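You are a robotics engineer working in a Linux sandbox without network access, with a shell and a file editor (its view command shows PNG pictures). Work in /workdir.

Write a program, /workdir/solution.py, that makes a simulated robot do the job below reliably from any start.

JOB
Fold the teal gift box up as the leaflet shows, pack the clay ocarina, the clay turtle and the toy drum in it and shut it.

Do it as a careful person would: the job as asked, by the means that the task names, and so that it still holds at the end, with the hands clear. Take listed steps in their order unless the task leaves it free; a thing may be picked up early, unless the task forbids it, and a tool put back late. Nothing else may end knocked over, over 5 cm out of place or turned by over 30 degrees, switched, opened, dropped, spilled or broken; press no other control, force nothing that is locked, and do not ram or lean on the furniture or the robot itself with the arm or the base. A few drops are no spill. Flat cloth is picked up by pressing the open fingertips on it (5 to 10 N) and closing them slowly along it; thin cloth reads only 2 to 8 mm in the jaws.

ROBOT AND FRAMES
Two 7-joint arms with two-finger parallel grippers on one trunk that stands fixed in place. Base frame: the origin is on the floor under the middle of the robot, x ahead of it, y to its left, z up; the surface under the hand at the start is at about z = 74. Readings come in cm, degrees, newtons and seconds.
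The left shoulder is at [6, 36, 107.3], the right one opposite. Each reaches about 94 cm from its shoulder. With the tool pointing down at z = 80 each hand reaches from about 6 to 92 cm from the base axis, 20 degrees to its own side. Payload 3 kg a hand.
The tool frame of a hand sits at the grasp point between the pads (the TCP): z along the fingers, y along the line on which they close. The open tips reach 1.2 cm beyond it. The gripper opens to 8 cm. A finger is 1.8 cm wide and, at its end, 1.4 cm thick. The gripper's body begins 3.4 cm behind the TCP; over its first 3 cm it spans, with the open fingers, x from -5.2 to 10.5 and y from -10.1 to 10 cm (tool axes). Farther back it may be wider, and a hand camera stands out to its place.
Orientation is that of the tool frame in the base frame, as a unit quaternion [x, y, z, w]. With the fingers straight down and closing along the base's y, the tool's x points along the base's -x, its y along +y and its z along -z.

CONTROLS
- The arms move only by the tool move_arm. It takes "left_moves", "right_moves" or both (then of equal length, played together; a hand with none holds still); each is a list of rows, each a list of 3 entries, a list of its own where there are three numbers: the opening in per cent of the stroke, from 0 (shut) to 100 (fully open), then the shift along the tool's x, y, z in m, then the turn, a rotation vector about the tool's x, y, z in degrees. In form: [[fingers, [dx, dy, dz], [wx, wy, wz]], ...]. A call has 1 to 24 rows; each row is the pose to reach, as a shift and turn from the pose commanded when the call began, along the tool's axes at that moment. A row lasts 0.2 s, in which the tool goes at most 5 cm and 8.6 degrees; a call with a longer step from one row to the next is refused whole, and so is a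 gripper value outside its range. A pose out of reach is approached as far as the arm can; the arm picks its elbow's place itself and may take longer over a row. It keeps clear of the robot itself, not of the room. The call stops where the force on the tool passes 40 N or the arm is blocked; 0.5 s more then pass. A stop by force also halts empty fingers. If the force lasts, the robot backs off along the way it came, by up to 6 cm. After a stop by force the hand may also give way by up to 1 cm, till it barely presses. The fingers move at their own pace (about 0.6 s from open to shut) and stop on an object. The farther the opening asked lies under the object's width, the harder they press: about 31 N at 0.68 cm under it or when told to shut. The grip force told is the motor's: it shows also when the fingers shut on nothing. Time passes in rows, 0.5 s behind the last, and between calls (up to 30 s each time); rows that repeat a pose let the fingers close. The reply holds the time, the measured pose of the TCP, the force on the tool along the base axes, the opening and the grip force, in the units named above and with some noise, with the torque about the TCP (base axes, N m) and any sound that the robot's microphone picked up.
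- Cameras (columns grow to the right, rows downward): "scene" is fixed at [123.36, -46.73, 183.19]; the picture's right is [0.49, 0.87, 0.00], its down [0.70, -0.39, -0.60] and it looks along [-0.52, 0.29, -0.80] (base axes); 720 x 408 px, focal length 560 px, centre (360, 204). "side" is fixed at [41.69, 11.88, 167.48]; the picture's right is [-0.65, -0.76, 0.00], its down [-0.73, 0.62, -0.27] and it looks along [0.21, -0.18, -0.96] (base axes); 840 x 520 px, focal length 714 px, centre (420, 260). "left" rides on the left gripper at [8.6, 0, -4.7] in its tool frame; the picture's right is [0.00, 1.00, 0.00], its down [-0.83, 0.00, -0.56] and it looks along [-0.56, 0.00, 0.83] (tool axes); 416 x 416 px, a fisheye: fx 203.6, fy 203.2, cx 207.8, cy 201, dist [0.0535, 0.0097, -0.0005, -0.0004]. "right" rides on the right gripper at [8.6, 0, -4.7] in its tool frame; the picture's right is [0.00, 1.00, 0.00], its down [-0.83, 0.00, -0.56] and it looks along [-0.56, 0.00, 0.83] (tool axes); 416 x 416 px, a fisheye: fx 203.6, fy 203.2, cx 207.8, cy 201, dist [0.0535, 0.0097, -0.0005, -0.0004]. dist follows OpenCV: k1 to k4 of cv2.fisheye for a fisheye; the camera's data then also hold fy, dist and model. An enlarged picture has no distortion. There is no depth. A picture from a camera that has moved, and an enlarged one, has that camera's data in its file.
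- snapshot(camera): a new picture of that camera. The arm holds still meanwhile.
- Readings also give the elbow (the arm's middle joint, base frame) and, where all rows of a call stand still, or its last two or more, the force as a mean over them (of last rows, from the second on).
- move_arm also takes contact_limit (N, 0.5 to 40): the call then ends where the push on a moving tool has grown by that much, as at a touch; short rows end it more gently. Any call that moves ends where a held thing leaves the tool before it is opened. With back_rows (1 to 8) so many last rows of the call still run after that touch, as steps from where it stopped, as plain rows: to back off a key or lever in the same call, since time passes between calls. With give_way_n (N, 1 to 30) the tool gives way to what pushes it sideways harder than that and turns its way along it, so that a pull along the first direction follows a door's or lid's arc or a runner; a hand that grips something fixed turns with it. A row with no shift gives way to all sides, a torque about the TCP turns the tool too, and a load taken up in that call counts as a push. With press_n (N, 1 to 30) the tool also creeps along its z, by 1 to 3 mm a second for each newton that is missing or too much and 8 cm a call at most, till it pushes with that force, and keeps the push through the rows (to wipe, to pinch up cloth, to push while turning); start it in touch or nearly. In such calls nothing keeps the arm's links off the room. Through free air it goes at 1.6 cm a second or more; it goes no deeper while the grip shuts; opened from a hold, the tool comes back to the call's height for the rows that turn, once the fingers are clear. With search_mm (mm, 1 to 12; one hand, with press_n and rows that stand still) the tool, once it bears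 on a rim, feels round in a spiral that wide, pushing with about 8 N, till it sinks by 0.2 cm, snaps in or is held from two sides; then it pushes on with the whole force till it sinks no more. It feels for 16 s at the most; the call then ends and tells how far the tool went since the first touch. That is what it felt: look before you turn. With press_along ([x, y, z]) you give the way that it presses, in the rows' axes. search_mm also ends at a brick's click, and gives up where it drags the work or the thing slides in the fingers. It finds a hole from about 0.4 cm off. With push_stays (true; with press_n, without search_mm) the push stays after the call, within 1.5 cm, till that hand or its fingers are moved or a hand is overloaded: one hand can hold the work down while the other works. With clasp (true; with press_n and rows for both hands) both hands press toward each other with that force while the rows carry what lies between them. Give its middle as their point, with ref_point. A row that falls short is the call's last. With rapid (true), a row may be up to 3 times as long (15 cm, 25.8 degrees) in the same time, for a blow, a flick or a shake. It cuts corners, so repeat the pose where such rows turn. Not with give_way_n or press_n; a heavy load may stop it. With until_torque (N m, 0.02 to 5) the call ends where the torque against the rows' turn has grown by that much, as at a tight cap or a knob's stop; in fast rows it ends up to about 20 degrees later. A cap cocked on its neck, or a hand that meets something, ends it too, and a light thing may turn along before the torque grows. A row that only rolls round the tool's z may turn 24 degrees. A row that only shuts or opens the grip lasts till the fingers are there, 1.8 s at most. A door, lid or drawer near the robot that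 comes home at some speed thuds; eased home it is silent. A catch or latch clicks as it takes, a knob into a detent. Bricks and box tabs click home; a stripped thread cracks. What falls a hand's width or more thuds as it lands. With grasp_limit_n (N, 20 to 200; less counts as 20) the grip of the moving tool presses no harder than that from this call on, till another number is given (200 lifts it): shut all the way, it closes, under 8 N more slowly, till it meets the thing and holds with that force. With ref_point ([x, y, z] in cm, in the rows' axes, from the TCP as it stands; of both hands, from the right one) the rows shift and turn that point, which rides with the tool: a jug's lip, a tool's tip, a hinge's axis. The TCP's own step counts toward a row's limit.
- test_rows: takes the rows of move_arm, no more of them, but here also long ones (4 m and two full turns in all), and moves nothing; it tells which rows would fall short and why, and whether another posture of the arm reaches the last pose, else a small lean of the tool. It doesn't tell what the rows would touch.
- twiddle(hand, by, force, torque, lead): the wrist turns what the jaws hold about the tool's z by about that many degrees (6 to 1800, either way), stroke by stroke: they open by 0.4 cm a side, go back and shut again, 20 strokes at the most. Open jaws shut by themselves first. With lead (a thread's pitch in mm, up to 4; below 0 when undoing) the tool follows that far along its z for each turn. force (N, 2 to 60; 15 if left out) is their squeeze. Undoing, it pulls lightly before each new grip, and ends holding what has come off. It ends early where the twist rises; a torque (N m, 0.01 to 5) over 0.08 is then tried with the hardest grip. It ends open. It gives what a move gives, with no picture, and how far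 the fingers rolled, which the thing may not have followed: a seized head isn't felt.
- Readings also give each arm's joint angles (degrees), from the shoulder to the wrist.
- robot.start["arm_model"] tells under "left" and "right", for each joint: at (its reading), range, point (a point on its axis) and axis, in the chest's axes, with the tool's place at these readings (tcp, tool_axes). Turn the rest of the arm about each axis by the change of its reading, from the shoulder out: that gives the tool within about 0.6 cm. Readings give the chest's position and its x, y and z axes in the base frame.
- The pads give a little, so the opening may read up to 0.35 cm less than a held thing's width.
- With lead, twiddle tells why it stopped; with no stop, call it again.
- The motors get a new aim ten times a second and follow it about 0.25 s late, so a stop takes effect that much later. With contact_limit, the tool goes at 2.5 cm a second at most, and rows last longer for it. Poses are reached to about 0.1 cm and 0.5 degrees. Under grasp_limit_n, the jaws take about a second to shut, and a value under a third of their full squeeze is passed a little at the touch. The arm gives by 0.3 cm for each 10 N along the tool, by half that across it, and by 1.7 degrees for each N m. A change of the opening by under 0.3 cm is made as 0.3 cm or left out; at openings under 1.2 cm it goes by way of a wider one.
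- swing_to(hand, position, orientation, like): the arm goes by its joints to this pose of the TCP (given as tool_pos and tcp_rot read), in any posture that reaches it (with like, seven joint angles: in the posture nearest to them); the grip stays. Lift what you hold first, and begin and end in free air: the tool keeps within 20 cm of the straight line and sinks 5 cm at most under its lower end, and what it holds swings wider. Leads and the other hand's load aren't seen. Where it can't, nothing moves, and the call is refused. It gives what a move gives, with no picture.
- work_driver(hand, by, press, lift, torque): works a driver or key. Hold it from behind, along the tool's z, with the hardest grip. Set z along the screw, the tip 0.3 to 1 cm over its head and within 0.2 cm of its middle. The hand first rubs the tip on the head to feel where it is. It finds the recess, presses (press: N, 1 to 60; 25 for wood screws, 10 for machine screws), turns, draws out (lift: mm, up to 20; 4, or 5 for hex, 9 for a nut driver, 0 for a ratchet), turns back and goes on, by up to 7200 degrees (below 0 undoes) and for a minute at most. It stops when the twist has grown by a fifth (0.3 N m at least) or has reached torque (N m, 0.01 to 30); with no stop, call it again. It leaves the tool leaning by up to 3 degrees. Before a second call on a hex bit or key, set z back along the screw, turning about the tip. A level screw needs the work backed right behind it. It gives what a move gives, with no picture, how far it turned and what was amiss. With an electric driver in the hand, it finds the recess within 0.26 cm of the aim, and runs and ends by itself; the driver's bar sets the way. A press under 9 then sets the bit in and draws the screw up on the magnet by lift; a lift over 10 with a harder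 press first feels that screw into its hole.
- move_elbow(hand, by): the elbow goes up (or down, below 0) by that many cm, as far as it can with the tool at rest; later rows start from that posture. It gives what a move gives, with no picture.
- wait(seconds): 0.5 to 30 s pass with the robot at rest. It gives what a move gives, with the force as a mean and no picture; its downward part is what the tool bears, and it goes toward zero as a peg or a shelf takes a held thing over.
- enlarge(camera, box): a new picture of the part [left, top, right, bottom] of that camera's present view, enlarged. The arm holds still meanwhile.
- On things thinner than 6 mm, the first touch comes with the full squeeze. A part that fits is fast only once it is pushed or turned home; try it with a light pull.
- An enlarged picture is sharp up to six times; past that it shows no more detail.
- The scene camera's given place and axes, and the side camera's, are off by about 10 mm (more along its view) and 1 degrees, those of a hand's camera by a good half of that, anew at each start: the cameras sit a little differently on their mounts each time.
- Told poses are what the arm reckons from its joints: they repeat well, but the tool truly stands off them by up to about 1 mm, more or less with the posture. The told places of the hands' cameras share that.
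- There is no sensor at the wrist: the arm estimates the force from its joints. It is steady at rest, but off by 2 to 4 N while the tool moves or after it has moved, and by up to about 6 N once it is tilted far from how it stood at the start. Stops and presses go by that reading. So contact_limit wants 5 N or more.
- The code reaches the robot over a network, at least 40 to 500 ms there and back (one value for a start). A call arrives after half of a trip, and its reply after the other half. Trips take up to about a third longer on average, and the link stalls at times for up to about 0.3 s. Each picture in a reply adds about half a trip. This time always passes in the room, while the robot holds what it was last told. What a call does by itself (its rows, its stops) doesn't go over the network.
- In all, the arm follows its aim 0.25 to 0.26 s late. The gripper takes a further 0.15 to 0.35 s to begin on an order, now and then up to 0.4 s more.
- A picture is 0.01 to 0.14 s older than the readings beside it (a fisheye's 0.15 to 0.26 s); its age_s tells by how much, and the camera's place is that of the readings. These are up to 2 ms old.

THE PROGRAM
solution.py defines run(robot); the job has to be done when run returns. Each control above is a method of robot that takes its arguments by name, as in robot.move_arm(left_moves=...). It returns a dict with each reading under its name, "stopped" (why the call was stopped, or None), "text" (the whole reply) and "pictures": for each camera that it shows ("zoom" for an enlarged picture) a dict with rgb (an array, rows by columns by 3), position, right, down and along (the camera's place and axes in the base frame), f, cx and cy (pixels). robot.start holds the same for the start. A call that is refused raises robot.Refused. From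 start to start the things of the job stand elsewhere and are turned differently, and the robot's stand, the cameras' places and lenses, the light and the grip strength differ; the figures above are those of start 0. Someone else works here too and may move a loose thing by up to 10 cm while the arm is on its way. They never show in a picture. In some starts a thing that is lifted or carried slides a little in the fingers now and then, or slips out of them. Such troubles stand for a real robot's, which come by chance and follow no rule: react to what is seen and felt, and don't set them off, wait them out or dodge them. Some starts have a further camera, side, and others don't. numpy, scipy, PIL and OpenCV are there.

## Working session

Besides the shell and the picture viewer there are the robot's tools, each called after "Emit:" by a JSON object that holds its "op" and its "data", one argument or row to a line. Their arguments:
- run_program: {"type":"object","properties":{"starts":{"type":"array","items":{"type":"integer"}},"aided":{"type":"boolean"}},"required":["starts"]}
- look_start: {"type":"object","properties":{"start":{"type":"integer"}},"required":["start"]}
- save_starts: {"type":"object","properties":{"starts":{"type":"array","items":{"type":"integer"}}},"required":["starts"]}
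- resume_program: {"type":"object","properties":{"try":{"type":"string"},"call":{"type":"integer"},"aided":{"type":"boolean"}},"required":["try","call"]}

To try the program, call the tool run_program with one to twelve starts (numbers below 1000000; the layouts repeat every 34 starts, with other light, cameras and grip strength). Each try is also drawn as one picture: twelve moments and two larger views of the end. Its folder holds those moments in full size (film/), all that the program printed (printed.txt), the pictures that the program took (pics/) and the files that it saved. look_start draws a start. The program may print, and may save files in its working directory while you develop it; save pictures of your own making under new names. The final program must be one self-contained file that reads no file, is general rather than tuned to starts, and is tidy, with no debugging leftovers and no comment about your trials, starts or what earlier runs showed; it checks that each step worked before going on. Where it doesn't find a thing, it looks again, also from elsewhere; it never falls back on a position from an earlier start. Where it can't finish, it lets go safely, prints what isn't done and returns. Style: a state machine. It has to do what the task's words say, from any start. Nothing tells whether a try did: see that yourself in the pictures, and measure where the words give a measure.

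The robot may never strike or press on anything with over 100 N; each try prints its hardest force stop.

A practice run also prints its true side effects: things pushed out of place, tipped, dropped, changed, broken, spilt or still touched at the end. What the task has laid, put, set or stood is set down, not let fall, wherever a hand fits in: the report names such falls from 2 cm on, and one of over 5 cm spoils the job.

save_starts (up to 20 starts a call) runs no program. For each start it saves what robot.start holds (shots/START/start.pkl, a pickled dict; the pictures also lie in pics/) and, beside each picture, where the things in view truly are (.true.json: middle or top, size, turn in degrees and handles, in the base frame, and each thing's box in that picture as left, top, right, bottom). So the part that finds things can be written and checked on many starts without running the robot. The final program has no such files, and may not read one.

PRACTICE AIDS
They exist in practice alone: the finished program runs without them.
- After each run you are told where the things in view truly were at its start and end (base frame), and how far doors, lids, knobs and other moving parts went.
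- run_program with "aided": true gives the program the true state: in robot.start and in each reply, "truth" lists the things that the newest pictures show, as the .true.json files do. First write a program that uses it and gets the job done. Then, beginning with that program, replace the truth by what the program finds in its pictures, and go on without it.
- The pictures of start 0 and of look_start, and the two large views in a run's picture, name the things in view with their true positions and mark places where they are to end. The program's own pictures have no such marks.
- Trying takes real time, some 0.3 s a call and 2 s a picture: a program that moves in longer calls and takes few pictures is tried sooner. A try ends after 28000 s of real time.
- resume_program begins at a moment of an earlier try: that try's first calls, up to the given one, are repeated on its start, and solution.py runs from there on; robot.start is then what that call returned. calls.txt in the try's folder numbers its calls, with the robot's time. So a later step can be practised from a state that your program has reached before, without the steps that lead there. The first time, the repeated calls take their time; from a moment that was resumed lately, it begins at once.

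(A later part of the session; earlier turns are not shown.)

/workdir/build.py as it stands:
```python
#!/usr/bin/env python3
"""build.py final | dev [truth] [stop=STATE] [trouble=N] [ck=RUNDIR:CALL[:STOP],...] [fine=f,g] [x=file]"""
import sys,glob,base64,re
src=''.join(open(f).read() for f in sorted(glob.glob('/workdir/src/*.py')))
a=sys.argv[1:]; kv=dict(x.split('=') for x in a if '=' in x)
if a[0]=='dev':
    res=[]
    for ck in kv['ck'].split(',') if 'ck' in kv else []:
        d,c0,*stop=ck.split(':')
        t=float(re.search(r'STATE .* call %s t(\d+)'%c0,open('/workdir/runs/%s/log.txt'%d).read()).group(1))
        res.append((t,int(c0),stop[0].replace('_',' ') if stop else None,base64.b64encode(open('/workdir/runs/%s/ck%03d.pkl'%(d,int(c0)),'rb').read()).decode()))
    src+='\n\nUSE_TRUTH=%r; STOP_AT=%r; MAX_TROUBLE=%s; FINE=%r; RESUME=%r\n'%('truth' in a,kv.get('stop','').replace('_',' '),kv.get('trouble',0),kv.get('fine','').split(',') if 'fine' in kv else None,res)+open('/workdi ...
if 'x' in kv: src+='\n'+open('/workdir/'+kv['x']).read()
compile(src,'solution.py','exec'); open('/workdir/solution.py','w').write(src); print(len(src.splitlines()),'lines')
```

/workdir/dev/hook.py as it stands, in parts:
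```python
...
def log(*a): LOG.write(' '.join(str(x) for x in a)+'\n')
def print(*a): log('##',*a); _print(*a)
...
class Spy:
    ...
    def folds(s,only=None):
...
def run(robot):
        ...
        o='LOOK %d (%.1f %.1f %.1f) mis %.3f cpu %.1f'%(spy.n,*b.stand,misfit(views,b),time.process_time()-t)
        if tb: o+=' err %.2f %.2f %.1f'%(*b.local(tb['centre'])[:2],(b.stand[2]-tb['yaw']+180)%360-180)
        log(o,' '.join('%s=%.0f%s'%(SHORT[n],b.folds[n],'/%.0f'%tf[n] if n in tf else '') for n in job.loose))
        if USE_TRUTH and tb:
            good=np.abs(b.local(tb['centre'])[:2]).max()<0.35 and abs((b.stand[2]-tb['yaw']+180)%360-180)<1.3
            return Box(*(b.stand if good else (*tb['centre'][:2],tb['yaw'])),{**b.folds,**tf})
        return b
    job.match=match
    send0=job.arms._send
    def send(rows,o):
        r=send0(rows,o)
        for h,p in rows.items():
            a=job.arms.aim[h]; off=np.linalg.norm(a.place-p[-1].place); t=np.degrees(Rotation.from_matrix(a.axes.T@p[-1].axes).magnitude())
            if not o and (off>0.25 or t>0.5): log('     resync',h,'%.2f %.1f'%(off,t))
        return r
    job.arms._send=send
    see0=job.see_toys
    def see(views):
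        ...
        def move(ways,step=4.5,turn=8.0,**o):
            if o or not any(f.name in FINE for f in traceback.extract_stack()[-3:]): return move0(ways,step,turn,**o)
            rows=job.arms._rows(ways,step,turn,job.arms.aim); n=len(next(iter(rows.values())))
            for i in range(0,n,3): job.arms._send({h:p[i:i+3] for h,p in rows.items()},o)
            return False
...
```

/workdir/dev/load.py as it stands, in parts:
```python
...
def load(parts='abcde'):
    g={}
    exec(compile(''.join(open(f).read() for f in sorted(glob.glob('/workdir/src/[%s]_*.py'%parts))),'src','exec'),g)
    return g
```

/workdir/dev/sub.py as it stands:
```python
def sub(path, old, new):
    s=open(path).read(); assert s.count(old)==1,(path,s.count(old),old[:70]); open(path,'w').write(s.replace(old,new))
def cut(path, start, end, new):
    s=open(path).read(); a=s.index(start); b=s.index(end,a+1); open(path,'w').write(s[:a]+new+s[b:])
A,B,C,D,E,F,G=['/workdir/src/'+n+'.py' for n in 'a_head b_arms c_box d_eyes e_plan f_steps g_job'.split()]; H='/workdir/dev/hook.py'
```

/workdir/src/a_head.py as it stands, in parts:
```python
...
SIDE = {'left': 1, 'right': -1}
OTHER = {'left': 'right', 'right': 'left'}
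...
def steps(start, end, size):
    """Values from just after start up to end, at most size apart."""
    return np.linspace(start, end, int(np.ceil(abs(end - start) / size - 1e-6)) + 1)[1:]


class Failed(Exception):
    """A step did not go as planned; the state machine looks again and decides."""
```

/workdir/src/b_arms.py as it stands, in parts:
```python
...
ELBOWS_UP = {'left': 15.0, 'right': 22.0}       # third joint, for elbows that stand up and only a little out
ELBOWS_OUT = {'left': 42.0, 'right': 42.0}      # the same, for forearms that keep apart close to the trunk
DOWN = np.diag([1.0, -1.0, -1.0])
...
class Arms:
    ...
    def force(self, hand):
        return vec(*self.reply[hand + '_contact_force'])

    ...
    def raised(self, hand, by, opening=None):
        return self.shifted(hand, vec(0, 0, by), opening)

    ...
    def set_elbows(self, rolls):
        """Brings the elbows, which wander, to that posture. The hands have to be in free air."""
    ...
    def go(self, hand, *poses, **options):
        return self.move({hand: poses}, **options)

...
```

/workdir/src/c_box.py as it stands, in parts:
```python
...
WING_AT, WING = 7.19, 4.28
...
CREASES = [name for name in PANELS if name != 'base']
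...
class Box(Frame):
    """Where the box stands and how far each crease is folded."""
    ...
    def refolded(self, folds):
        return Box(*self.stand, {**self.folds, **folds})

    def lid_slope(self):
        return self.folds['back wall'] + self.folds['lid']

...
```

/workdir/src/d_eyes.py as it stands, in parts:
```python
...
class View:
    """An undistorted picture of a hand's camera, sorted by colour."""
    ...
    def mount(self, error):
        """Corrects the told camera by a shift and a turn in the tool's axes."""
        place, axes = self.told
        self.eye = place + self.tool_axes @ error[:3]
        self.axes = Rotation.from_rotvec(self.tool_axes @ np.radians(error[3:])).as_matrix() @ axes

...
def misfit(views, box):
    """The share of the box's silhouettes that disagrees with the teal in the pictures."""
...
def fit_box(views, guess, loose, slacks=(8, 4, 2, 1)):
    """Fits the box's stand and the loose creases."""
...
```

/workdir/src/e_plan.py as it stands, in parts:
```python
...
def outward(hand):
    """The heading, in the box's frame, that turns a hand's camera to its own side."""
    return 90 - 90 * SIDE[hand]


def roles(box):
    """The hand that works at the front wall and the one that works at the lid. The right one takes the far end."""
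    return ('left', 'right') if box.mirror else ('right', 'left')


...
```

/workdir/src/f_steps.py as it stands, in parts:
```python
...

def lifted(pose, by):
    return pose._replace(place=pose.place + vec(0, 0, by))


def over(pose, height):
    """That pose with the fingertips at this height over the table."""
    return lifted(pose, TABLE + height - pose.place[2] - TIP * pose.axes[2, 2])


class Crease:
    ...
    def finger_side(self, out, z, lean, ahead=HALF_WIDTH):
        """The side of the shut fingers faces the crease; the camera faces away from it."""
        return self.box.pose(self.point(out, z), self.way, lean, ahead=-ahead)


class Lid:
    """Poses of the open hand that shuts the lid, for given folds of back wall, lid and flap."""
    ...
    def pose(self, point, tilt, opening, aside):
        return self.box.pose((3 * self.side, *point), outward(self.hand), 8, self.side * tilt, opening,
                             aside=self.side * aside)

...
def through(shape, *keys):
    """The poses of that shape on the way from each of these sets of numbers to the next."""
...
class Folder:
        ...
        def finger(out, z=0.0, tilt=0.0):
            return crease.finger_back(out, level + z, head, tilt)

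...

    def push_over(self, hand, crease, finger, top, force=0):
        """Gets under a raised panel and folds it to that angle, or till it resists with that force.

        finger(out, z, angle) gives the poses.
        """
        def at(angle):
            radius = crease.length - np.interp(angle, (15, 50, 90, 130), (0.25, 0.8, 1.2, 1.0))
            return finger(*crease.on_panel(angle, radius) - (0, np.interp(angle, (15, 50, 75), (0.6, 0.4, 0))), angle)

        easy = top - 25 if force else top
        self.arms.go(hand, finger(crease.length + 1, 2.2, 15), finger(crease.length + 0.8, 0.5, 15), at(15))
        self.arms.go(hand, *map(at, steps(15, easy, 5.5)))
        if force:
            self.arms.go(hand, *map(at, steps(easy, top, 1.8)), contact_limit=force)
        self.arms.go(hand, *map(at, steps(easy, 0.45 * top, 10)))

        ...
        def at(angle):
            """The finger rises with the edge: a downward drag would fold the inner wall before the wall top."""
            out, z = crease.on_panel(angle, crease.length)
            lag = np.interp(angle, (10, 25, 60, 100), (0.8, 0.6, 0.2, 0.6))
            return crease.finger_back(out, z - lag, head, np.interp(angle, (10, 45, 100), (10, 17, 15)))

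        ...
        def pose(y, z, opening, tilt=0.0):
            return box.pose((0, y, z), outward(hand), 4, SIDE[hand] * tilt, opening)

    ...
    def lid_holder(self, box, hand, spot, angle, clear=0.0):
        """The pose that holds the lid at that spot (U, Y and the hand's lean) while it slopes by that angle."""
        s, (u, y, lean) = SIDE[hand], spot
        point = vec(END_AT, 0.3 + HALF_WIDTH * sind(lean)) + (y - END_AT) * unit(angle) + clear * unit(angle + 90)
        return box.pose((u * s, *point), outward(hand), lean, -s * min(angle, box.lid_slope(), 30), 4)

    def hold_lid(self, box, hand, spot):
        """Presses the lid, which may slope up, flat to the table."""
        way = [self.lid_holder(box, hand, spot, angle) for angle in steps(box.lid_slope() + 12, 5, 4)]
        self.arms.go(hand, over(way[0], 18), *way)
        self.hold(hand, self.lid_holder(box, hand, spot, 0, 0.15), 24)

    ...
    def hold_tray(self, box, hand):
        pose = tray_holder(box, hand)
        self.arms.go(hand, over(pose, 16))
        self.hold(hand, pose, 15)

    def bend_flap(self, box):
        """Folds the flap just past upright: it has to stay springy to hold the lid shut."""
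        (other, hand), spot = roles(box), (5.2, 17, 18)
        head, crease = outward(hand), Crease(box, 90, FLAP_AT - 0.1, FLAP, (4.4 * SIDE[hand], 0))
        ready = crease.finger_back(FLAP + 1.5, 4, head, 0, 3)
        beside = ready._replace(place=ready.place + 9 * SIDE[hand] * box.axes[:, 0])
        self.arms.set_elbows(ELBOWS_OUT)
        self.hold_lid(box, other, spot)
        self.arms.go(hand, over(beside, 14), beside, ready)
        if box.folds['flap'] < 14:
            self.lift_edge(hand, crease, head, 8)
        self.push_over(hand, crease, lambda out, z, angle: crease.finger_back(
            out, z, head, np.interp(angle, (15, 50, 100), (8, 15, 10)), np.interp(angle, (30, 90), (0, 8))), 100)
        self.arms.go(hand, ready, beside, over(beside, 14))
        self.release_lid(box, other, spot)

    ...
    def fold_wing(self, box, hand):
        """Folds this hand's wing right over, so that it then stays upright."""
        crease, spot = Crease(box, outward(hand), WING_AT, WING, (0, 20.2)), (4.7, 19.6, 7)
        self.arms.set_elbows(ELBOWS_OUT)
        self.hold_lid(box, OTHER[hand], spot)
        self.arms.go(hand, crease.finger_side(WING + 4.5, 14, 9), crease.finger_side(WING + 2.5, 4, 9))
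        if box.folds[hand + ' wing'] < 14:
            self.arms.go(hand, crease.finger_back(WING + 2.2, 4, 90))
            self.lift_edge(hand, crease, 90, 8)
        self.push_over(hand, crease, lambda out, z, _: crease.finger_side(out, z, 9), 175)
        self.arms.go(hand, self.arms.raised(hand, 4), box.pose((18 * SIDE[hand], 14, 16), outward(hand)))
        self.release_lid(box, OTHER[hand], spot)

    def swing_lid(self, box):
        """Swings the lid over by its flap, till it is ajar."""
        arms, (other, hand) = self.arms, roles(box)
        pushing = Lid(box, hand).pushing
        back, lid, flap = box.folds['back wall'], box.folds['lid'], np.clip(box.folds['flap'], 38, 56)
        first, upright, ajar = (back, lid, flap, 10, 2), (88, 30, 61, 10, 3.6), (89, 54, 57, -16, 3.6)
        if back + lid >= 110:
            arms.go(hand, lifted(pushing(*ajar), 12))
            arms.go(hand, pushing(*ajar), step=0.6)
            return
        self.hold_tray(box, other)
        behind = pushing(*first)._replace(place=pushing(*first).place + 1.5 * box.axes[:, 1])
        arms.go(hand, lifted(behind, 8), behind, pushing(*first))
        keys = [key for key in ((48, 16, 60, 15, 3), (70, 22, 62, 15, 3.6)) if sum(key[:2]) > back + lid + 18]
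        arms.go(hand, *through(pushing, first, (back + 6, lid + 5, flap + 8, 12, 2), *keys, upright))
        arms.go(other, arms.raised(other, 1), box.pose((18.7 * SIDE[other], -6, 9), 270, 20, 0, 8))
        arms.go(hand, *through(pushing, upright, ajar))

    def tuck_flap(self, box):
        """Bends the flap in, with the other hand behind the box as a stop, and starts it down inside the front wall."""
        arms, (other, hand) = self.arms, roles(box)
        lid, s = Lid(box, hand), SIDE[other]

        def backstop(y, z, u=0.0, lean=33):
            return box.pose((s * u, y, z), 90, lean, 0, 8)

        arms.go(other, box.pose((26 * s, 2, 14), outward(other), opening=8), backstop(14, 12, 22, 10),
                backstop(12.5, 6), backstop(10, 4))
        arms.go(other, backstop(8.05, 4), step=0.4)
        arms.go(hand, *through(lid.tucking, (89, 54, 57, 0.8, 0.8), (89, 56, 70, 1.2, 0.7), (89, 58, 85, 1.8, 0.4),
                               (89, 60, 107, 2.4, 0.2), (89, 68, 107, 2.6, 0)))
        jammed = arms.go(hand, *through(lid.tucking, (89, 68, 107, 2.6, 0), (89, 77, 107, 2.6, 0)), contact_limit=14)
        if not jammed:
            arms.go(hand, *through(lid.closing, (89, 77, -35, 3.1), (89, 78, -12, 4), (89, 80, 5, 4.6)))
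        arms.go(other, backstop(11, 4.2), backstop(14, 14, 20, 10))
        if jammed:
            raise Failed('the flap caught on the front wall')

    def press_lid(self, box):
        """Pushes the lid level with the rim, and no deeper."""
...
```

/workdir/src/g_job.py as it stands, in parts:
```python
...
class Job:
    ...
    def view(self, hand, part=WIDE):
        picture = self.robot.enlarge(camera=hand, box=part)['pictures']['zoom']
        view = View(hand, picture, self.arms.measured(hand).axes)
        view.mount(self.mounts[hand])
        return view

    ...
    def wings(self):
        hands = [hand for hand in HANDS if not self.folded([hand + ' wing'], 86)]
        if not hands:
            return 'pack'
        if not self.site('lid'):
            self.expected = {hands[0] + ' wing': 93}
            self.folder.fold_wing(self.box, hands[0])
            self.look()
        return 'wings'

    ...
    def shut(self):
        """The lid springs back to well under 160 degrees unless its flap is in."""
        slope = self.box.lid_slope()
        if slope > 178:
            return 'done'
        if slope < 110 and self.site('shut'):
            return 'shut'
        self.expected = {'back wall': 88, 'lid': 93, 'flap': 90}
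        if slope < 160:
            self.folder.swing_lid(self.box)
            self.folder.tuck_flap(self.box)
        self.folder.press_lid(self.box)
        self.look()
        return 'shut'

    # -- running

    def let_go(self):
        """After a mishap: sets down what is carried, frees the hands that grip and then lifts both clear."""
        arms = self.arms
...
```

```bash
cd /workdir && PYTHONPATH=dev python3 - <<'E'
from sub import *
sub(F,'''    def push_over(self, hand, crease, finger, top, force=0):
        """Gets under a raised panel and folds it to that angle, or till it resists with that force.

        finger(out, z, angle) gives the poses.
        """''','''    def push_over(self, hand, crease, finger, top, force=0, dwell=0):
        """Gets under a raised panel and folds it to that angle, or till it resists with that force.

        finger(out, z, angle) gives the poses. The crease sets further while the finger dwells there for so many rows.
        """''')
sub(F,'''        self.arms.go(hand, *map(at, steps(15, easy, 5.5)))
''','''        self.arms.go(hand, *map(at, steps(15, easy, 5.5)), *[at(easy)] * dwell)
''')
sub(F,'''crease.finger_side(out, z, 9), 175)''','''crease.finger_side(out, z, 9), 175, dwell=16)''')
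E
./build.py dev trouble=2 ck=068_start83:235:done
```

```text
1738 lines
```

Emit:
{"op": "resume_program", "data": {
  "try": "068_start83",
  "call": 235,
  "aided": true
}}

```text
start 83: the program ran to its end; ended at 957 s after 147 calls; force stops 0; side effects: none; picture: runs/070_start83/film.png
truly, at the start (base frame, cm): teal gift box middle [53.0, -5.7, 74.1], turned -92.0 degrees; clay ocarina middle [66.3, 11.3, 75.1], turned 101.0 degrees; teal gift box inside top [53.1, -5.7, 74.3], turned -92.0 degrees; clay turtle middle [57.2, 10.2, 75.1], turned 64.0 degrees; toy drum middle [46.3, 12.6, 75.1], turned 154.0 degrees; leaflet middle [55.0, 27.4, 87.3], turned 2.0 degrees; teal gift box right back ear middle [62.3, -16.3, 74.1], turned to 0.0 degrees (shut 90.0, open 0.0); teal gift box right side middle [52.6, -15.9, 74.1], turned to -0.0 degrees (shut 90.0, open 0.0); teal gift box back wall middle [62.7, -6.1, 74.1], turned to -0.0 degrees (shut 90.0, open 0.0); teal gift box right lid wing middle [71.9, -15.6, 74.1], turned to 0.0 degrees (shut 90.0, open 0.0); teal gift box right front ear middle [42.9, -15.6, 74.1], turned to -0.0 degrees (shut 90.0, open 0.0); teal gift box lid middle [71.9, -6.4, 74.1], turned to 0.0 degrees (shut 90.0, open 0.0); teal gift box front wall middle [43.3, -5.4, 74.1], turned to -0.0 degrees (shut 90.0, open 0.0); teal gift box wall top middle [40.4, -5.3, 74.1], turned to -0.0 degrees (shut 90.0, open 0.0); teal gift box left back ear middle [63.0, 4.1, 74.1], turned to 0.0 degrees (shut 90.0, open 0.0); teal gift box left side middle [53.4, 4.5, 74.1], turned to -0.0 degrees (shut 90.0, open 0.0)
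truly, at the end (base frame, cm): teal gift box middle [56.7, -7.3, 74.1], turned 90.0 degrees; clay ocarina middle [55.2, -4.4, 75.4], turned 90.0 degrees; teal gift box inside top [56.5, -7.3, 74.3], turned 90.0 degrees; clay turtle middle [55.2, -10.1, 75.4], turned 87.0 degrees; toy drum middle [59.4, -7.9, 75.4], turned 81.0 degrees; teal gift box left lid wing middle [56.3, -14.3, 77.1], turned to 96.5 degrees (shut 90.0, open 0.0); teal gift box right lid wing middle [56.2, -0.3, 77.1], turned to 97.2 degrees (shut 90.0, open 0.0); teal gift box left side middle [56.7, -14.9, 76.7], turned to 91.5 degrees (shut 90.0, open 0.0); teal gift box right side middle [56.6, 0.4, 76.7], turned to 89.6 degrees (shut 90.0, open 0.0); leaflet middle [55.0, 27.4, 87.3], turned 2.0 degrees; teal gift box lid middle [56.0, -7.3, 79.0], turned to 94.3 degrees (shut 90.0, open 0.0); teal gift box right back ear middle [49.8, -2.5, 76.7], turned to 89.5 degrees (shut 90.0, open 0.0); teal gift box wall top middle [63.5, -7.2, 79.3], turned to 83.4 degrees (shut 90.0, open 0.0); teal gift box left back ear middle [49.9, -12.1, 76.6], turned to 89.5 degrees (shut 90.0, open 0.0); teal gift box right front ear middle [63.5, -2.5, 76.7], turned to 89.6 degrees (shut 90.0, open 0.0); teal gift box left front ear middle [63.5, -11.9, 76.6], turned to 89.6 degrees (shut 90.0, open 0.0)
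truly, parts that move: teal gift box right back ear turns from 90 (shut) to 0 (open) degrees: 0 at the start, -50.1 to 162.7 on the way, 89.5 at the end; teal gift box right side turns from 90 (shut) to 0 (open) degrees: -0 at the start, -9 to 153.2 on the way, 89.6 at the end; teal gift box back wall turns from 90 (shut) to 0 (open) degrees: -0 at the start, -0.3 to 90.5 on the way, 86.6 at the end; teal gift box right lid wing turns from 90 (shut) to 0 (open) degrees: 0 at the start, 0 to 171.2 on the way, 97.2 at the end; teal gift box right front ear turns from 90 (shut) to 0 (open) degrees: -0 at the start, -50.2 to 162.5 on the way, 89.6 at the end; teal gift box lid turns from 90 (shut) to 0 (open) degrees: 0 at the start, -0.8 to 94.3 on the way, 94.3 at the end; teal gift box front wall turns from 90 (shut) to 0 (open) degrees: -0 at the start, -0 to 90.2 on the way, 89.5 at the end; teal gift box wall top turns from 90 (shut) to 0 (open) degrees: -0 at the start, -0 to 97.8 on the way, 83.4 at the end
The box is folded, packed and shut.
```

```bash
cd /workdir; cat > dev/v16.py <<'E'
import sys,glob,pickle,numpy as np
from multiprocessing import Pool
exec(''.join(open(f).read() for f in sorted(glob.glob('/workdir/src/*.py'))))
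SHORT={n:''.join(w[0] for w in n.split()) for n in CREASES}
def one(f):
    d=pickle.load(open(f,'rb'))
    if not d['expected']: return None
    vs=[]
    for r in d['views']:
        v=View(r['hand'],r['picture'],r['axes']); v.mount(r['mount']); vs.append(v)
    b=Box(*d['stand'],d['folds']); out=[]
    for share in (1,0,0.5):
        g=b.refolded({n:b.folds[n]+share*(a-b.folds[n]) for n,a in d['expected'].items()})
        r=fit_box(vs,g,d['loose']); tf=d['true_folds']
        out.append((misfit(vs,r),max([abs(r.folds[n]-tf[n]) for n in d['loose'] if n in tf and 'wing' not in n]+[0]),' '.join('%s=%.0f/%.0f'%(SHORT[n],r.folds[n],tf.get(n,-1)) for n in d['loose'])))
    return f,out
if __name__=='__main__':
    fs=[f for p in sys.argv[1:] for f in sorted(glob.glob('/workdir/runs/%s*/look*.pkl'%p))]
    n=ch=0
    for r in Pool(4).imap(one,fs):
        if not r: continue
        f,o=r; n+=1; a=min(o[:2]); b=min(o)
        if a is not b:
            ch+=1
            if abs(a[1]-b[1])>5: print(f[14:],'old %.3f %.0f %s | new %.3f %.0f %s'%(*a,*b))
    print(n,ch)
E
nproc; time python3 dev/v16.py 065 068 069 070
```

```text
2
065_start50/look072.pkl old 0.061 0 ls=81/81 rs=81/81 | new 0.061 16 ls=66/81 rs=81/81
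065_start57/look161.pkl old 0.037 20 ls=94/92 rs=93/91 fw=91/90 wt=88/70 iw=89/108 | new 0.036 73 ls=94/92 rs=93/91 fw=92/90 wt=66/70 iw=35/108
065_start57/look174.pkl old 0.036 6 ls=94/91 rs=93/91 fw=91/90 wt=83/84 iw=89/95 | new 0.036 19 ls=93/91 rs=93/91 fw=91/90 wt=77/84 iw=76/95
065_start61/look168.pkl old 0.034 82 ls=92/92 rs=94/92 fw=91/90 wt=80/85 iw=12/94 | new 0.033 53 ls=92/92 rs=94/92 fw=91/90 wt=68/85 iw=41/94
065_start61/look384.pkl old 0.059 3 bw=87/88 l=82/82 f=91/93 lw=99/89 rw=95/88 | new 0.055 16 bw=88/88 l=81/82 f=77/93 lw=102/89 rw=94/88
065_start63/look173.pkl old 0.032 7 ls=92/91 rs=93/91 fw=90/90 wt=79/86 iw=92/93 | new 0.032 17 ls=92/91 rs=93/91 fw=90/90 wt=74/86 iw=77/93
065_start67/look156.pkl old 0.034 19 ls=95/92 rs=92/92 fw=90/90 wt=88/70 iw=90/108 | new 0.034 68 ls=94/92 rs=92/92 fw=91/90 wt=59/70 iw=40/108
065_start67/look169.pkl old 0.034 3 ls=95/91 rs=92/91 fw=90/90 wt=86/85 iw=92/94 | new 0.033 20 ls=95/91 rs=92/91 fw=90/90 wt=69/85 iw=75/94
065_start67/look375.pkl old 0.058 5 bw=86/88 l=94/95 f=90/85 lw=95/88 rw=89/88 | new 0.051 26 bw=87/88 l=94/95 f=59/85 lw=95/88 rw=89/88
065_start68/look216.pkl old 0.030 5 ls=94/89 rs=91/91 fw=90/90 wt=83/84 iw=90/95 | new 0.030 20 ls=94/89 rs=91/91 fw=91/90 wt=74/84 iw=75/95
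068_start69/look160.pkl old 0.039 17 ls=94/92 rs=94/92 fw=90/90 wt=87/70 iw=92/108 | new 0.039 69 ls=94/92 rs=94/92 fw=91/90 wt=67/70 iw=39/108
068_start69/look173.pkl old 0.036 2 ls=93/91 rs=93/91 fw=89/90 wt=84/86 iw=92/93 | new 0.035 15 ls=93/91 rs=93/91 fw=90/90 wt=76/86 iw=78/93
068_start69/look365.pkl old 0.063 5 bw=86/88 l=94/94 f=90/85 lw=92/88 rw=91/88 | new 0.058 26 bw=87/88 l=93/94 f=59/85 lw=101/88 rw=99/88
068_start71/look089.pkl old 0.041 3 ls=82/81 rs=75/72 lbe=-14/-16 lfe=-14/-16 rbe=85/85 rfe=83/84 | new 0.041 42 ls=82/81 rs=75/72 lbe=-14/-16 lfe=-14/-16 rbe=85/85 rfe=42/84
068_start73/look157.pkl old 0.033 95 ls=94/92 rs=92/91 fw=91/90 wt=79/70 iw=13/108 | new 0.032 52 ls=94/92 rs=92/91 fw=91/90 wt=74/70 iw=56/108
068_start77/look471.pkl old 0.053 5 bw=86/88 l=94/95 f=90/85 lw=93/88 rw=89/88 | new 0.053 16 bw=86/88 l=94/95 f=69/85 lw=101/88 rw=93/88
068_start79/look157.pkl old 0.030 79 ls=92/89 rs=92/92 fw=90/90 wt=74/83 iw=17/96 | new 0.029 59 ls=92/89 rs=92/92 fw=90/90 wt=62/83 iw=37/96
224 52
real	0m49.318s
user	1m35.070s
sys	0m2.343s
```

```bash
cd /workdir && awk '/STATE back wall/{f=1} /STATE wings/{f=0} f' runs/068_start77/log.txt | cut -c1-260 | grep -v -E "views_from|rise/|resync|^FULL|TOYS" | head -90
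```

```text
STATE back wall call 208 t461
  209 t465 stand_aside/send  L(47.42 8.57 34.74|-2 -0 -1|8.0) 
  210 t470 slide/send  R(-7.63 0.04 3.13|1 0 1|3.5) 
  211 t472 grip/send  R(-7.66 -0.00 3.15|1 0 1|0.3) 
  212 t475 slide/send  R(-5.51 -4.05 3.13|1 2 -0|0.3) box 2.2 -4.3 t0 
  213 t477 slide/send  R(-5.52 -4.03 3.13|1 2 -0|3.0) box 2.2 -4.3 t0 
LOOK 217 (61.1 -9.0 89.6) mis 0.036 cpu 0.2 err 0.13 -0.08 -0.4 bw=-1/-0 l=1/0 f=-0/0 lw=-0/0 rw=1/0
STATE back wall call 217 t481
  218 t484 swing left [29.4, -1.0, 5.2, 125.4, 0.2, 55.1, -55.6] [29.4, -0.7, 5.2, 125.0, 0.1, 55.7, -55.5] 
  219 t485 swing right [-12.1, -15.0, 26.9, 139.3, 7.9, 54.5, -80.4] [-20.5, -16.5, 34.9, 139.5, 11.1, 54.8, -82.9] 
  220 t489 hold_lid/send  R(-5.13 16.94 1.48|2 -0 1|4.0) 
  221 t490 hold/send  R(-5.13 16.94 1.37|1 0 1|4.0) 
  222 t492 touch/send*  R(-5.06 17.02 0.59|1 0 2|4.0) 
  223 t493 press/send  R(-5.07 17.01 0.54|0 5 24|4.0) 
  224 t497 bend_flap/send  L(4.39 32.57 4.03|1 1 -1|0.0) 
  225 t499 lift_edge/send  L(4.42 32.12 1.49|-2 1 -2|0.0) 
  226 t501 touch/send  L(4.44 31.95 0.30|-2 -1 -0|0.0) 
  227 t503 touch/send*  L(4.47 31.99 -0.03|-2 0 -1|0.0) 
  228 t504 lift_edge/send  L(4.41 31.81 -0.01|-2 1 -1|0.0) 
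  229 t506 touch/send*  L(4.37 31.20 0.04|-1 1 -1|0.0) 
  230 t507 lift_edge/send  L(4.37 31.13 0.02|-1 5 2|0.0) 
  231 t508 lift_edge/send  L(4.38 31.08 0.02|-0 7 3|0.0) 
  232 t509 lift_edge/send  L(4.39 30.98 0.01|2 8 4|0.0) 
  233 t510 lift_edge/send  L(4.39 30.98 0.01|2 8 4|0.0) 
  234 t511 lift_edge/send  L(4.42 30.96 0.01|-1 6 1|0.0)  q [59.8, 27.3, -0.5, 140.1, 1.7, 12.5, -33.0] [-5.7, 29.3, 34.5, 147.2, 39.7, 0.3, -105.1] left hand out of reach, approached as far as the arm can: row 3 (row 3: the arm would meet the other arm; short
## Trouble with back wall: the left hand fell short of its pose
  235 t512 free/send  L(4.42 30.96 0.01|-0 7 0|0.0)  q [59.8, 27.3, -0.5, 140.1, 1.7, 12.5, -33.0] [-5.7, 29.3, 34.5, 147.2, 39.7, 0.3, -105.1] left hand out of reach, approached as far as the arm can: row 1 (row 1: the arm would meet the other arm; short by 1
## While letting go: the left hand fell short of its pose
  236 t514 free/send  R(-5.13 17.03 2.70|0 -1 1|4.0) box -0.3 -0.6 t0 
  239 t519 swing left [45.2, 0.5, -11.4, 123.8, 0.0, 55.9, -56.4] [45.2, 0.7, -11.4, 123.7, 0.1, 55.7, -56.4] 
  240 t520 swing right [-20.6, -15.2, 34.6, 138.5, 10.9, 54.3, -82.9] [-3.3, -13.0, 18.0, 138.4, 4.8, 54.1, -78.2] 
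LOOK 242 (61.6 -9.4 88.8) mis 0.032 cpu 0.3 err 0.09 -0.09 -0.2 bw=-0/-0 l=1/0 f=-0/-0 lw=0/0 rw=1/0
STATE back wall call 242 t520
  243 t524 swing left [45.2, 0.7, -11.4, 123.7, 0.1, 55.7, -56.4] [21.2, 0.8, 12.7, 123.6, -0.3, 55.8, -56.1] 
  244 t525 swing right [-3.3, -13.0, 18.1, 138.4, 4.9, 54.1, -78.2] [-22.1, -15.3, 36.2, 138.2, 11.0, 54.8, -82.9] 
  245 t529 hold_lid/send  R(-5.24 16.96 1.45|0 1 1|4.0) 
  246 t530 hold/send  R(-5.28 16.98 1.32|0 1 1|4.0) 
  247 t532 touch/send*  R(-5.27 17.00 0.57|1 1 1|4.0) 
  248 t533 press/send  R(-5.26 17.00 0.53|1 6 24|4.0) 
  249 t538 bend_flap/send  L(4.37 32.55 4.04|-1 -2 0|0.0) 
  250 t539 lift_edge/send  L(4.40 32.12 1.48|-2 -1 0|0.0) 
  251 t542 touch/send  L(4.38 31.99 0.31|-1 1 -1|0.0) 
  252 t544 touch/send*  L(4.31 31.96 0.00|-2 0 0|0.0) 
  253 t545 lift_edge/send  L(4.41 31.77 0.02|-3 0 -1|0.0) 
  254 t547 touch/send*  L(4.39 31.20 0.03|-1 1 -1|0.0) 
  255 t548 lift_edge/send  L(4.42 31.11 0.03|-2 5 -0|0.0) 
  256 t549 lift_edge/send  L(4.44 31.06 0.01|0 6 0|0.0) 
  257 t550 lift_edge/send  L(4.44 30.99 0.01|1 7 1|0.0) 
  258 t550 lift_edge/send  L(4.44 30.99 0.01|1 7 1|0.0) 
  259 t552 lift_edge/send  L(4.44 30.99 0.01|1 7 1|0.0)  q [47.1, 28.0, 8.4, 139.2, -16.4, 13.7, -20.7] [-5.9, 29.3, 33.6, 147.3, 35.6, 0.2, -101.0] left hand out of reach, approached as far as the arm can: row 2 (row 2: the arm would meet the other arm; short
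## Trouble with back wall: the left hand fell short of its pose
  260 t552 free/send  L(4.44 30.98 0.01|1 7 1|0.0)  q [47.1, 28.0, 8.4, 139.2, -16.4, 13.7, -20.7] [-5.9, 29.3, 33.6, 147.3, 35.6, 0.2, -101.0] left hand out of reach, approached as far as the arm can: row 1 (row 1: the arm would meet the other arm; short by 1
## While letting go: the left hand fell short of its pose
  261 t554 free/send  R(-5.27 17.05 2.72|1 1 0|4.0) box -0.2 -0.6 t0 
  264 t559 swing right [-25.0, -15.2, 38.7, 137.6, 11.5, 54.7, -82.6] [-3.1, -12.6, 17.5, 138.1, 4.6, 53.8, -77.3] 
LOOK 266 (62.1 -9.6 88.4) mis 0.037 cpu 0.3 err 0.05 -0.09 -0.6 bw=-0/-0 l=0/0 f=0/-0 lw=0/0 rw=0/0
STATE back wall call 266 t559
  267 t562 swing left [25.3, 1.4, 8.3, 122.6, 0.0, 55.7, -57.6] [-0.5, 2.0, 34.4, 122.6, -1.2, 55.6, -56.7] 
  268 t563 swing right [-3.2, -12.6, 17.6, 138.1, 4.6, 53.8, -77.4] [-17.3, -14.0, 31.2, 138.0, 8.9, 54.3, -80.6] 
  269 t567 hold_lid/send  R(-5.18 16.94 1.42|1 1 1|4.0) 
  270 t568 hold/send  R(-5.19 16.95 1.31|1 1 1|4.0) 
  271 t570 touch/send*  R(-5.16 16.96 0.59|1 1 1|4.0) 
  272 t571 press/send  R(-5.15 16.94 0.54|1 6 24|4.0) 
  273 t576 bend_flap/send  L(4.46 32.40 4.07|-0 1 -1|0.0) 
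  274 t578 lift_edge/send  L(4.51 32.02 1.56|-0 1 1|0.0) 
  275 t580 touch/send  L(4.39 31.86 0.36|-1 0 -1|0.0) 
  276 t583 touch/send*  L(4.47 31.91 -0.01|-1 -0 -1|0.0) 
  277 t584 lift_edge/send  L(4.36 31.81 0.02|-0 1 -2|0.0) 
  278 t586 touch/send*  L(4.41 31.09 0.04|0 1 -0|0.0) 
  279 t587 lift_edge/send  L(4.39 31.02 0.00|-1 5 1|0.0) 
  280 t588 lift_edge/send  L(4.39 31.01 0.00|-0 5 0|0.0) 
  281 t589 lift_edge/send  L(4.40 31.01 0.00|-1 4 0|0.0) 
  282 t590 lift_edge/send  L(4.40 31.01 0.00|-0 5 0|0.0) 
  283 t594 lift_edge/send  L(4.39 29.67 2.49|-3 1 1|0.0) 
  284 t595 lift_edge/send  L(4.47 32.10 1.89|-2 -0 0|0.0) 
  285 t597 push_over/send  L(4.39 30.74 0.20|-1 1 -1|0.0) 
  286 t601 push_over/send  L(4.45 26.36 3.02|0 2 -2|0.0) 
  287 t603 push_over/send  L(4.46 29.38 1.73|-1 1 0|0.0) 
  288 t605 bend_flap/send  L(13.39 32.61 13.91|-1 1 -2|0.0) 
  289 t606 release_lid/send  R(-5.29 15.89 9.05|-0 1 1|4.0) 
LOOK 293 (62.1 -9.8 88.3) mis 0.033 cpu 0.3 err 0.06 -0.10 0.3 bw=-1/-0 l=0/0 f=1/1 lw=0/0 rw=1/0
STATE back wall call 293 t610
  294 t613 swing left [22.0, 2.5, 11.4, 121.5, -0.4, 55.8, -58.0] [-6.3, 3.8, 40.2, 120.8, -2.8, 56.5, -56.2] 
  295 t616 hold_lid/send  R(-5.13 16.97 1.44|1 1 1|4.0) 
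  296 t617 hold/send  R(-5.14 16.93 1.36|1 1 1|4.0) 
  297 t619 touch/send*  R(-5.13 16.94 0.59|-0 1 2|4.0) 
  298 t620 press/send  R(-5.13 16.94 0.54|-0 6 24|4.0) 
  299 t624 bend_flap/send  L(4.41 32.57 4.07|1 1 -0|0.0) 
  300 t626 lift_edge/send  L(4.40 32.16 1.53|-0 1 1|0.0) 
  301 t628 touch/send  L(4.41 31.98 0.33|-2 2 2|0.0) 
```

```bash
cd /workdir && python3 - <<'E'
import glob,re,numpy as np
rows=[]
for f in sorted(glob.glob('runs/06[58]_*/log.txt')):
    L=open(f).read().splitlines()
    for i,l in enumerate(L):
        m=re.search(r'swing (left|right) (\[.*?\]) (\[.*?\])',l)
        if not m: continue
        a,b=eval(m.group(2)),eval(m.group(3))
        nxt=[x for x in L[i+1:i+4] if 'swing' not in x or 'swing_lid' in x][0]
        out='hold_lid' in nxt
        t=42 if out else {'left':15,'right':22}[m.group(1)]
        rows.append((out,m.group(1),a[1],a[2],b[2],b[2]-t,f[5:16]))
for out in (True,False):
    for h in ('left','right'):
        r=[x for x in rows if x[0]==out and x[1]==h]; e=np.array([x[5] for x in r])
        print(out,h,len(r),np.percentile(e,[0,5,25,50,75,95,100]).round(0), [(x[2],x[3],x[4]) for x in r if abs(x[5])>12][:8])
E
grep -B12 -h "bend_flap/send" runs/068_*/log.txt runs/065_*/log.txt | grep -E "^LOOK" | cut -c1-40 | sort -k3 | uniq | awk '{printf "%s %s %s; ", $3,$4,$5}'
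```

```text
True left 51 [-37. -17.  -7.  -6.  -4.  -3.  -2.] [(2.1, 6.0, 27.7), (20.5, 23.2, 28.3), (-0.5, 22.4, 22.4), (2.4, 26.7, 26.7), (-1.0, 5.2, 5.2), (0.7, -11.4, 12.7)]
True right 40 [-20. -12.  -8.  -7.  -6.  -4.  -2.] [(-1.6, 21.6, 21.6)]
False left 132 [-26.  -5.  -0.   2.   5.  21.  29.] [(2.7, 0.2, 0.2), (1.2, 42.1, 42.0), (-2.0, 31.7, 31.6), (37.1, 115.4, -3.1), (2.4, 28.8, 28.8), (-2.0, 31.6, 31.6), (-1.9, -2.5, -2.6), (-0.5, 35.5, 35.5)]
False right 123 [-56. -25.  -8.  -4.  -1.   9.  37.] [(40.9, 124.2, -1.0), (-26.2, 59.1, 35.3), (21.1, 115.6, 0.6), (24.1, 123.5, -1.3), (-31.7, -89.7, -13.5), (35.2, 138.2, -1.0), (17.1, 126.6, -33.3), (-31.7, -35.6, 8.4)]
(41.9 -16.0 -89.6); (42.9 -4.5 270.2); (44.4 -8.9 270.4); (46.1 -14.1 270.0); (60.9 -12.4 90.6); (60.9 -16.0 90.3); (60.9 -7.4 90.3); (61.0 -0.5 89.9); (61.0 -11.8 89.9); (61.0 -3.9 90.5); (61.1 -16.1 89.9); (61.1 -9.0 89.6); (61.2 -2.2 89.8); (61.4 2.5 89.8); (61.6 -9.4 88.8); (61.6 2.6 90.0); (61.7 2.3 88.9); (62.1 -9.6 88.4); (62.1 -9.8 88.3); (63.0 -21.6 89.9); (66.0 -11.9 90.0); 
```

```bash
cd /workdir && grep -B12 -A6 "^## Trouble" runs/068_start79/log.txt | cut -c1-330 | grep -v -E "views_from|rise/|resync|TOYS"; grep -B8 -A3 "slipped off the ears" runs/068_start77/log.txt | cut -c1-200
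```

```text
  248 t589 touch/send*  R(-4.85 19.57 0.38|0 0 1|4.0) box -0.1 0.8 t27 
  249 t590 press/send  R(-4.85 19.56 0.33|-5 6 23|4.0) box -0.1 0.8 t27 
  250 t594 fold_wing/send  L(14.83 20.18 3.90|-1 2 2|0.0) box -0.1 0.8 t27 
  251 t597 fold_wing/send  L(14.95 20.23 3.97|-1 0 -1|0.0) box -0.1 0.8 t27 
  252 t598 lift_edge/send  L(13.80 20.19 1.52|-2 1 1|0.0) box -0.1 0.8 t27 
  253 t600 touch/send  L(13.62 20.19 0.33|-1 1 2|0.0) box -0.1 0.8 t27 
  254 t603 touch/send*  L(13.56 20.22 -0.02|-2 0 1|0.0) box -0.1 0.8 t27 
  255 t604 lift_edge/send  L(13.54 20.18 0.01|-2 0 1|0.0) box -0.1 0.8 t27 
  256 t606 touch/send*  L(13.27 20.21 0.00|-1 2 2|0.0) box -0.1 0.8 t27 
  257 t607 lift_edge/send  L(13.02 20.14 0.03|-1 -0 0|0.0) box -0.1 0.8 t27 
FULL "time_s: 608.0\nleft_tool_pos: [42.39, 15.62, 75.26]\nleft_tcp_rot: [0.021, 1.0, 0.001, -0.001]\nleft_contact_force: [0.0, -1.8, 1.2]\nleft_torque: [0.23, -0.06, 0.21]\nleft_opening: 0.0\nleft_grasp_force: 0.1\nleft_joint angles: [42.2, 23.8, -8.0, 148.9, 22.8, 8.3, 9.9]\nleft_elbow: [21.8, 23.29, 132.9]\nright_tool_pos: [4
  258 t608 touch/send*  L(12.94 20.15 0.01|-2 -0 1|0.0) box -0.1 0.8 t27  stopped in row 2 (left hand): the force on the tool passed its limit at 40 N (the readings are from after the stop); the commanded pose is now the mea
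## Trouble with wings: stopped in row 2 (left hand): the force on the tool passed its limit at 40 N (the readings are from after the stop); the commanded pose is now the measured one
  259 t609 free/send  L(12.96 20.17 2.94|-1 1 -1|0.0) box -0.1 0.8 t27 
  260 t611 free/send  R(-4.87 19.55 3.32|-0 -0 -0|4.0) box -0.0 0.2 t16 
  263 t618 swing left [53.8, -3.8, -32.1, 128.3, -2.4, 54.9, -69.0] [11.3, -3.2, 10.0, 128.3, 0.7, 54.7, -71.2] 
LOOK 265 (62.0 1.9 87.7) mis 0.034 cpu 0.3 err -0.12 -0.08 -0.3 bw=28/29 l=1/-0 f=50/49 lw=1/0 rw=-0/0
STATE front wall call 164 t363
STATE inner wall call 164 t363
  165 t366 tuck_front/send  R(-3.28 -18.04 14.16|1 1 1|4.6) 
     resync right 0.30 0.0
  166 t370 hold_ears/send  L(-0.04 7.15 6.69|-1 3 1|8.0) 
  167 t372 touch/send*  L(-0.16 7.14 5.95|-2 1 2|8.0) 
  168 t378 press/send  L(-0.01 7.11 2.91|-2 3 1|5.0) box 1.9 -0.5 t0 rbe=90 ls=82
  169 t379 press/send  L(-0.05 7.14 1.40|-1 1 1|5.0) box 2.0 -0.6 t0 
## Trouble with inner wall: the left hand slipped off the ears
  170 t380 free/send  L(-0.01 7.13 4.00|-0 2 -1|5.0) box 2.0 -0.6 t0 
     resync left 0.40 0.0
  171 t382 free/send  R(-3.24 -17.97 17.12|1 0 0|4.6) box 2.0 -0.6 t0 
```

```bash
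cd /workdir; PYTHONPATH=dev python3 - <<'E'
from sub import *
sub(F,"175, dwell=16)","175, dwell=10)")
sub(F,'''    def hold_lid(self, box, hand, spot):
        """Presses the lid, which may slope up, flat to the table."""
        way = [self.lid_holder(box, hand, spot, angle) for angle in steps(box.lid_slope() + 12, 5, 4)]
        self.arms.go(hand, over(way[0], 18), *way)
''','''    def hold_lid(self, box, hand, spot, waiting):
        """Presses the lid, which may slope up, flat to the table. The other hand waits in that pose."""
        way = [self.lid_holder(box, hand, spot, angle) for angle in steps(box.lid_slope() + 12, 5, 4)]
        self.arms.set_elbows(ELBOWS_OUT)
        self.arms.move({hand: [over(way[0], 18)], OTHER[hand]: [waiting]})
        self.arms.set_elbows(ELBOWS_OUT)    # an upper arm that stood upright could not swing out before
        self.arms.go(hand, *way)
''')
sub(F,'''        self.arms.set_elbows(ELBOWS_OUT)
        self.hold_lid(box, other, spot)
        self.arms.go(hand, over(beside, 14), beside, ready)
''','''        self.hold_lid(box, other, spot, over(beside, 14))
        self.arms.go(hand, beside, ready)
''')
sub(F,'''        self.arms.set_elbows(ELBOWS_OUT)
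        self.hold_lid(box, OTHER[hand], spot)
        self.arms.go(hand, crease.finger_side(WING + 4.5, 14, 9), crease.finger_side(WING + 2.5, 4, 9))
''','''        self.hold_lid(box, OTHER[hand], spot, crease.finger_side(WING + 4.5, 14, 9))
        self.arms.go(hand, crease.finger_side(WING + 2.5, 4, 9))
''')
sub(B,"ELBOWS_OUT = {'left': 42.0, 'right': 42.0}","ELBOWS_OUT = {'left': 47.0, 'right': 45.0}")
cut(F,'    def swing_lid(self, box):','        arms.go(other, backstop(8.05, 4), step=0.4)','''    def swing_lid(self, box):
        """Swings the lid over by its flap, till it is ajar. The other hand ends where its camera sees that."""
        arms, (other, hand) = self.arms, roles(box)
        pushing = Lid(box, hand).pushing
        back, lid, flap = box.folds['back wall'], box.folds['lid'], np.clip(box.folds['flap'], 38, 56)
        first, upright, ajar = (back, lid, flap, 10, 2), (88, 30, 61, 10, 3.6), (*AJAR.values(), -16, 3.6)
        if back + lid >= 110:
            arms.go(hand, lifted(pushing(*ajar), 12))
            arms.go(hand, pushing(*ajar), step=0.6)
        else:
            behind = pushing(*first)._replace(place=pushing(*first).place + 1.5 * box.axes[:, 1])
            keys = [key for key in ((48, 16, 60, 15, 3), (70, 22, 62, 15, 3.6)) if sum(key[:2]) > back + lid + 18]
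            self.hold_tray(box, other)
            arms.go(hand, *[lifted(behind, 8)] * 3)
            arms.go(hand, behind, pushing(*first))
            arms.go(hand, *through(pushing, first, (back + 6, lid + 5, flap + 8, 12, 2), *keys, upright))
            arms.go(other, arms.raised(other, 1), box.pose((18.7 * SIDE[other], -6, 9), 270, 20, 0, 8))
            if arms.go(hand, *through(pushing, upright, ajar), contact_limit=13):
                raise Failed('a wing caught on a side wall')
        arms.go(other, box.pose((26 * SIDE[other], 2, 14), outward(other), opening=8))

    def tuck_flap(self, box):
        """Bends the flap in, with the other hand behind the box as a stop, and starts it down inside the front wall."""
        arms, (other, hand) = self.arms, roles(box)
        lid, s = Lid(box, hand), SIDE[other]

        def backstop(y, z, u=0.0, lean=33):
            return box.pose((s * u, y, z), 90, lean, 0, 8)

        arms.go(other, backstop(14, 12, 22, 10), backstop(12.5, 6), backstop(10, 4))
''')
sub(F,'''def lifted(pose, by):''','''AJAR = {'back wall': 89, 'lid': 54, 'flap': 57}


def lifted(pose, by):''')
sub(G,'''        self.expected = {'back wall': 88, 'lid': 93, 'flap': 90}
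        if slope < 160:
            self.folder.swing_lid(self.box)
            self.folder.tuck_flap(self.box)
        self.folder.press_lid(self.box)
''','''        if slope < 160:
            self.expected = {'back wall': 65, 'lid': 22}    # where a lid that is let go on its way comes to rest
            self.folder.swing_lid(self.box)
            views, ajar = [self.view(roles(self.box)[0])], self.box.refolded(AJAR)
            if misfit(views, ajar) > misfit(views, ajar.refolded({'back wall': 25, 'lid': 0})):
                raise Failed('the lid did not follow the finger')
            self.box = ajar
            self.folder.tuck_flap(self.box)
        self.expected = {'back wall': 88, 'lid': 93, 'flap': 90}
        self.folder.press_lid(self.box)
''')
sub(G,"[hand + ' wing'], 86)","[hand + ' wing'], 89)")
sub(H,"    send0=job.arms._send\n","""    misfit0=misfit
    def misfit1(views,b):
        m=misfit0(views,b)
        if traceback.extract_stack()[-2].name=='shut': log('AJAR? %.0f %.3f'%(b.lid_slope(),m)); cv2.imwrite('ajar%03d.png'%spy.n,views[0].rgb[:,:,::-1])
        return m
    globals()['misfit']=misfit1
    send0=job.arms._send
""")
E
sed -n '/def swing_lid/,/def press_lid/p' src/f_steps.py | tail -22; grep -n "STATE" runs/068_start77/log.txt runs/068_start79/log.txt | grep -E "back wall|wings"
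```

```text
        arms.go(other, box.pose((26 * SIDE[other], 2, 14), outward(other), opening=8))

    def tuck_flap(self, box):
        """Bends the flap in, with the other hand behind the box as a stop, and starts it down inside the front wall."""
        arms, (other, hand) = self.arms, roles(box)
        lid, s = Lid(box, hand), SIDE[other]

        def backstop(y, z, u=0.0, lean=33):
            return box.pose((s * u, y, z), 90, lean, 0, 8)

        arms.go(other, backstop(14, 12, 22, 10), backstop(12.5, 6), backstop(10, 4))
        arms.go(other, backstop(8.05, 4), step=0.4)
        arms.go(hand, *through(lid.tucking, (89, 54, 57, 0.8, 0.8), (89, 56, 70, 1.2, 0.7), (89, 58, 85, 1.8, 0.4),
                               (89, 60, 107, 2.4, 0.2), (89, 68, 107, 2.6, 0)))
        jammed = arms.go(hand, *through(lid.tucking, (89, 68, 107, 2.6, 0), (89, 77, 107, 2.6, 0)), contact_limit=14)
        if not jammed:
            arms.go(hand, *through(lid.closing, (89, 77, -35, 3.1), (89, 78, -12, 4), (89, 80, 5, 4.6)))
        arms.go(other, backstop(11, 4.2), backstop(14, 14, 20, 10))
        if jammed:
            raise Failed('the flap caught on the front wall')

    def press_lid(self, box):
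runs/068_start77/log.txt:240:STATE back wall call 208 t461
runs/068_start77/log.txt:252:STATE back wall call 217 t481
runs/068_start77/log.txt:281:STATE back wall call 242 t520
runs/068_start77/log.txt:310:STATE back wall call 266 t559
runs/068_start77/log.txt:340:STATE back wall call 293 t610
runs/068_start77/log.txt:369:STATE back wall call 319 t660
runs/068_start77/log.txt:391:STATE back wall call 339 t716
runs/068_start77/log.txt:392:STATE wings call 339 t716
runs/068_start77/log.txt:421:STATE wings call 366 t772
runs/068_start77/log.txt:450:STATE wings call 393 t828
runs/068_start79/log.txt:179:STATE back wall call 157 t377
runs/068_start79/log.txt:191:STATE back wall call 167 t402
runs/068_start79/log.txt:220:STATE back wall call 194 t459
runs/068_start79/log.txt:251:STATE back wall call 223 t517
runs/068_start79/log.txt:273:STATE back wall call 243 t577
runs/068_start79/log.txt:274:STATE wings call 243 t577
runs/068_start79/log.txt:299:STATE wings call 265 t618
runs/068_start79/log.txt:332:STATE wings call 296 t683
runs/068_start79/log.txt:362:STATE wings call 324 t746
```

```bash
cd /workdir && ./build.py dev trouble=3 ck=068_start77:217:done,068_start79:243:done
```

```text
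1755 lines
```

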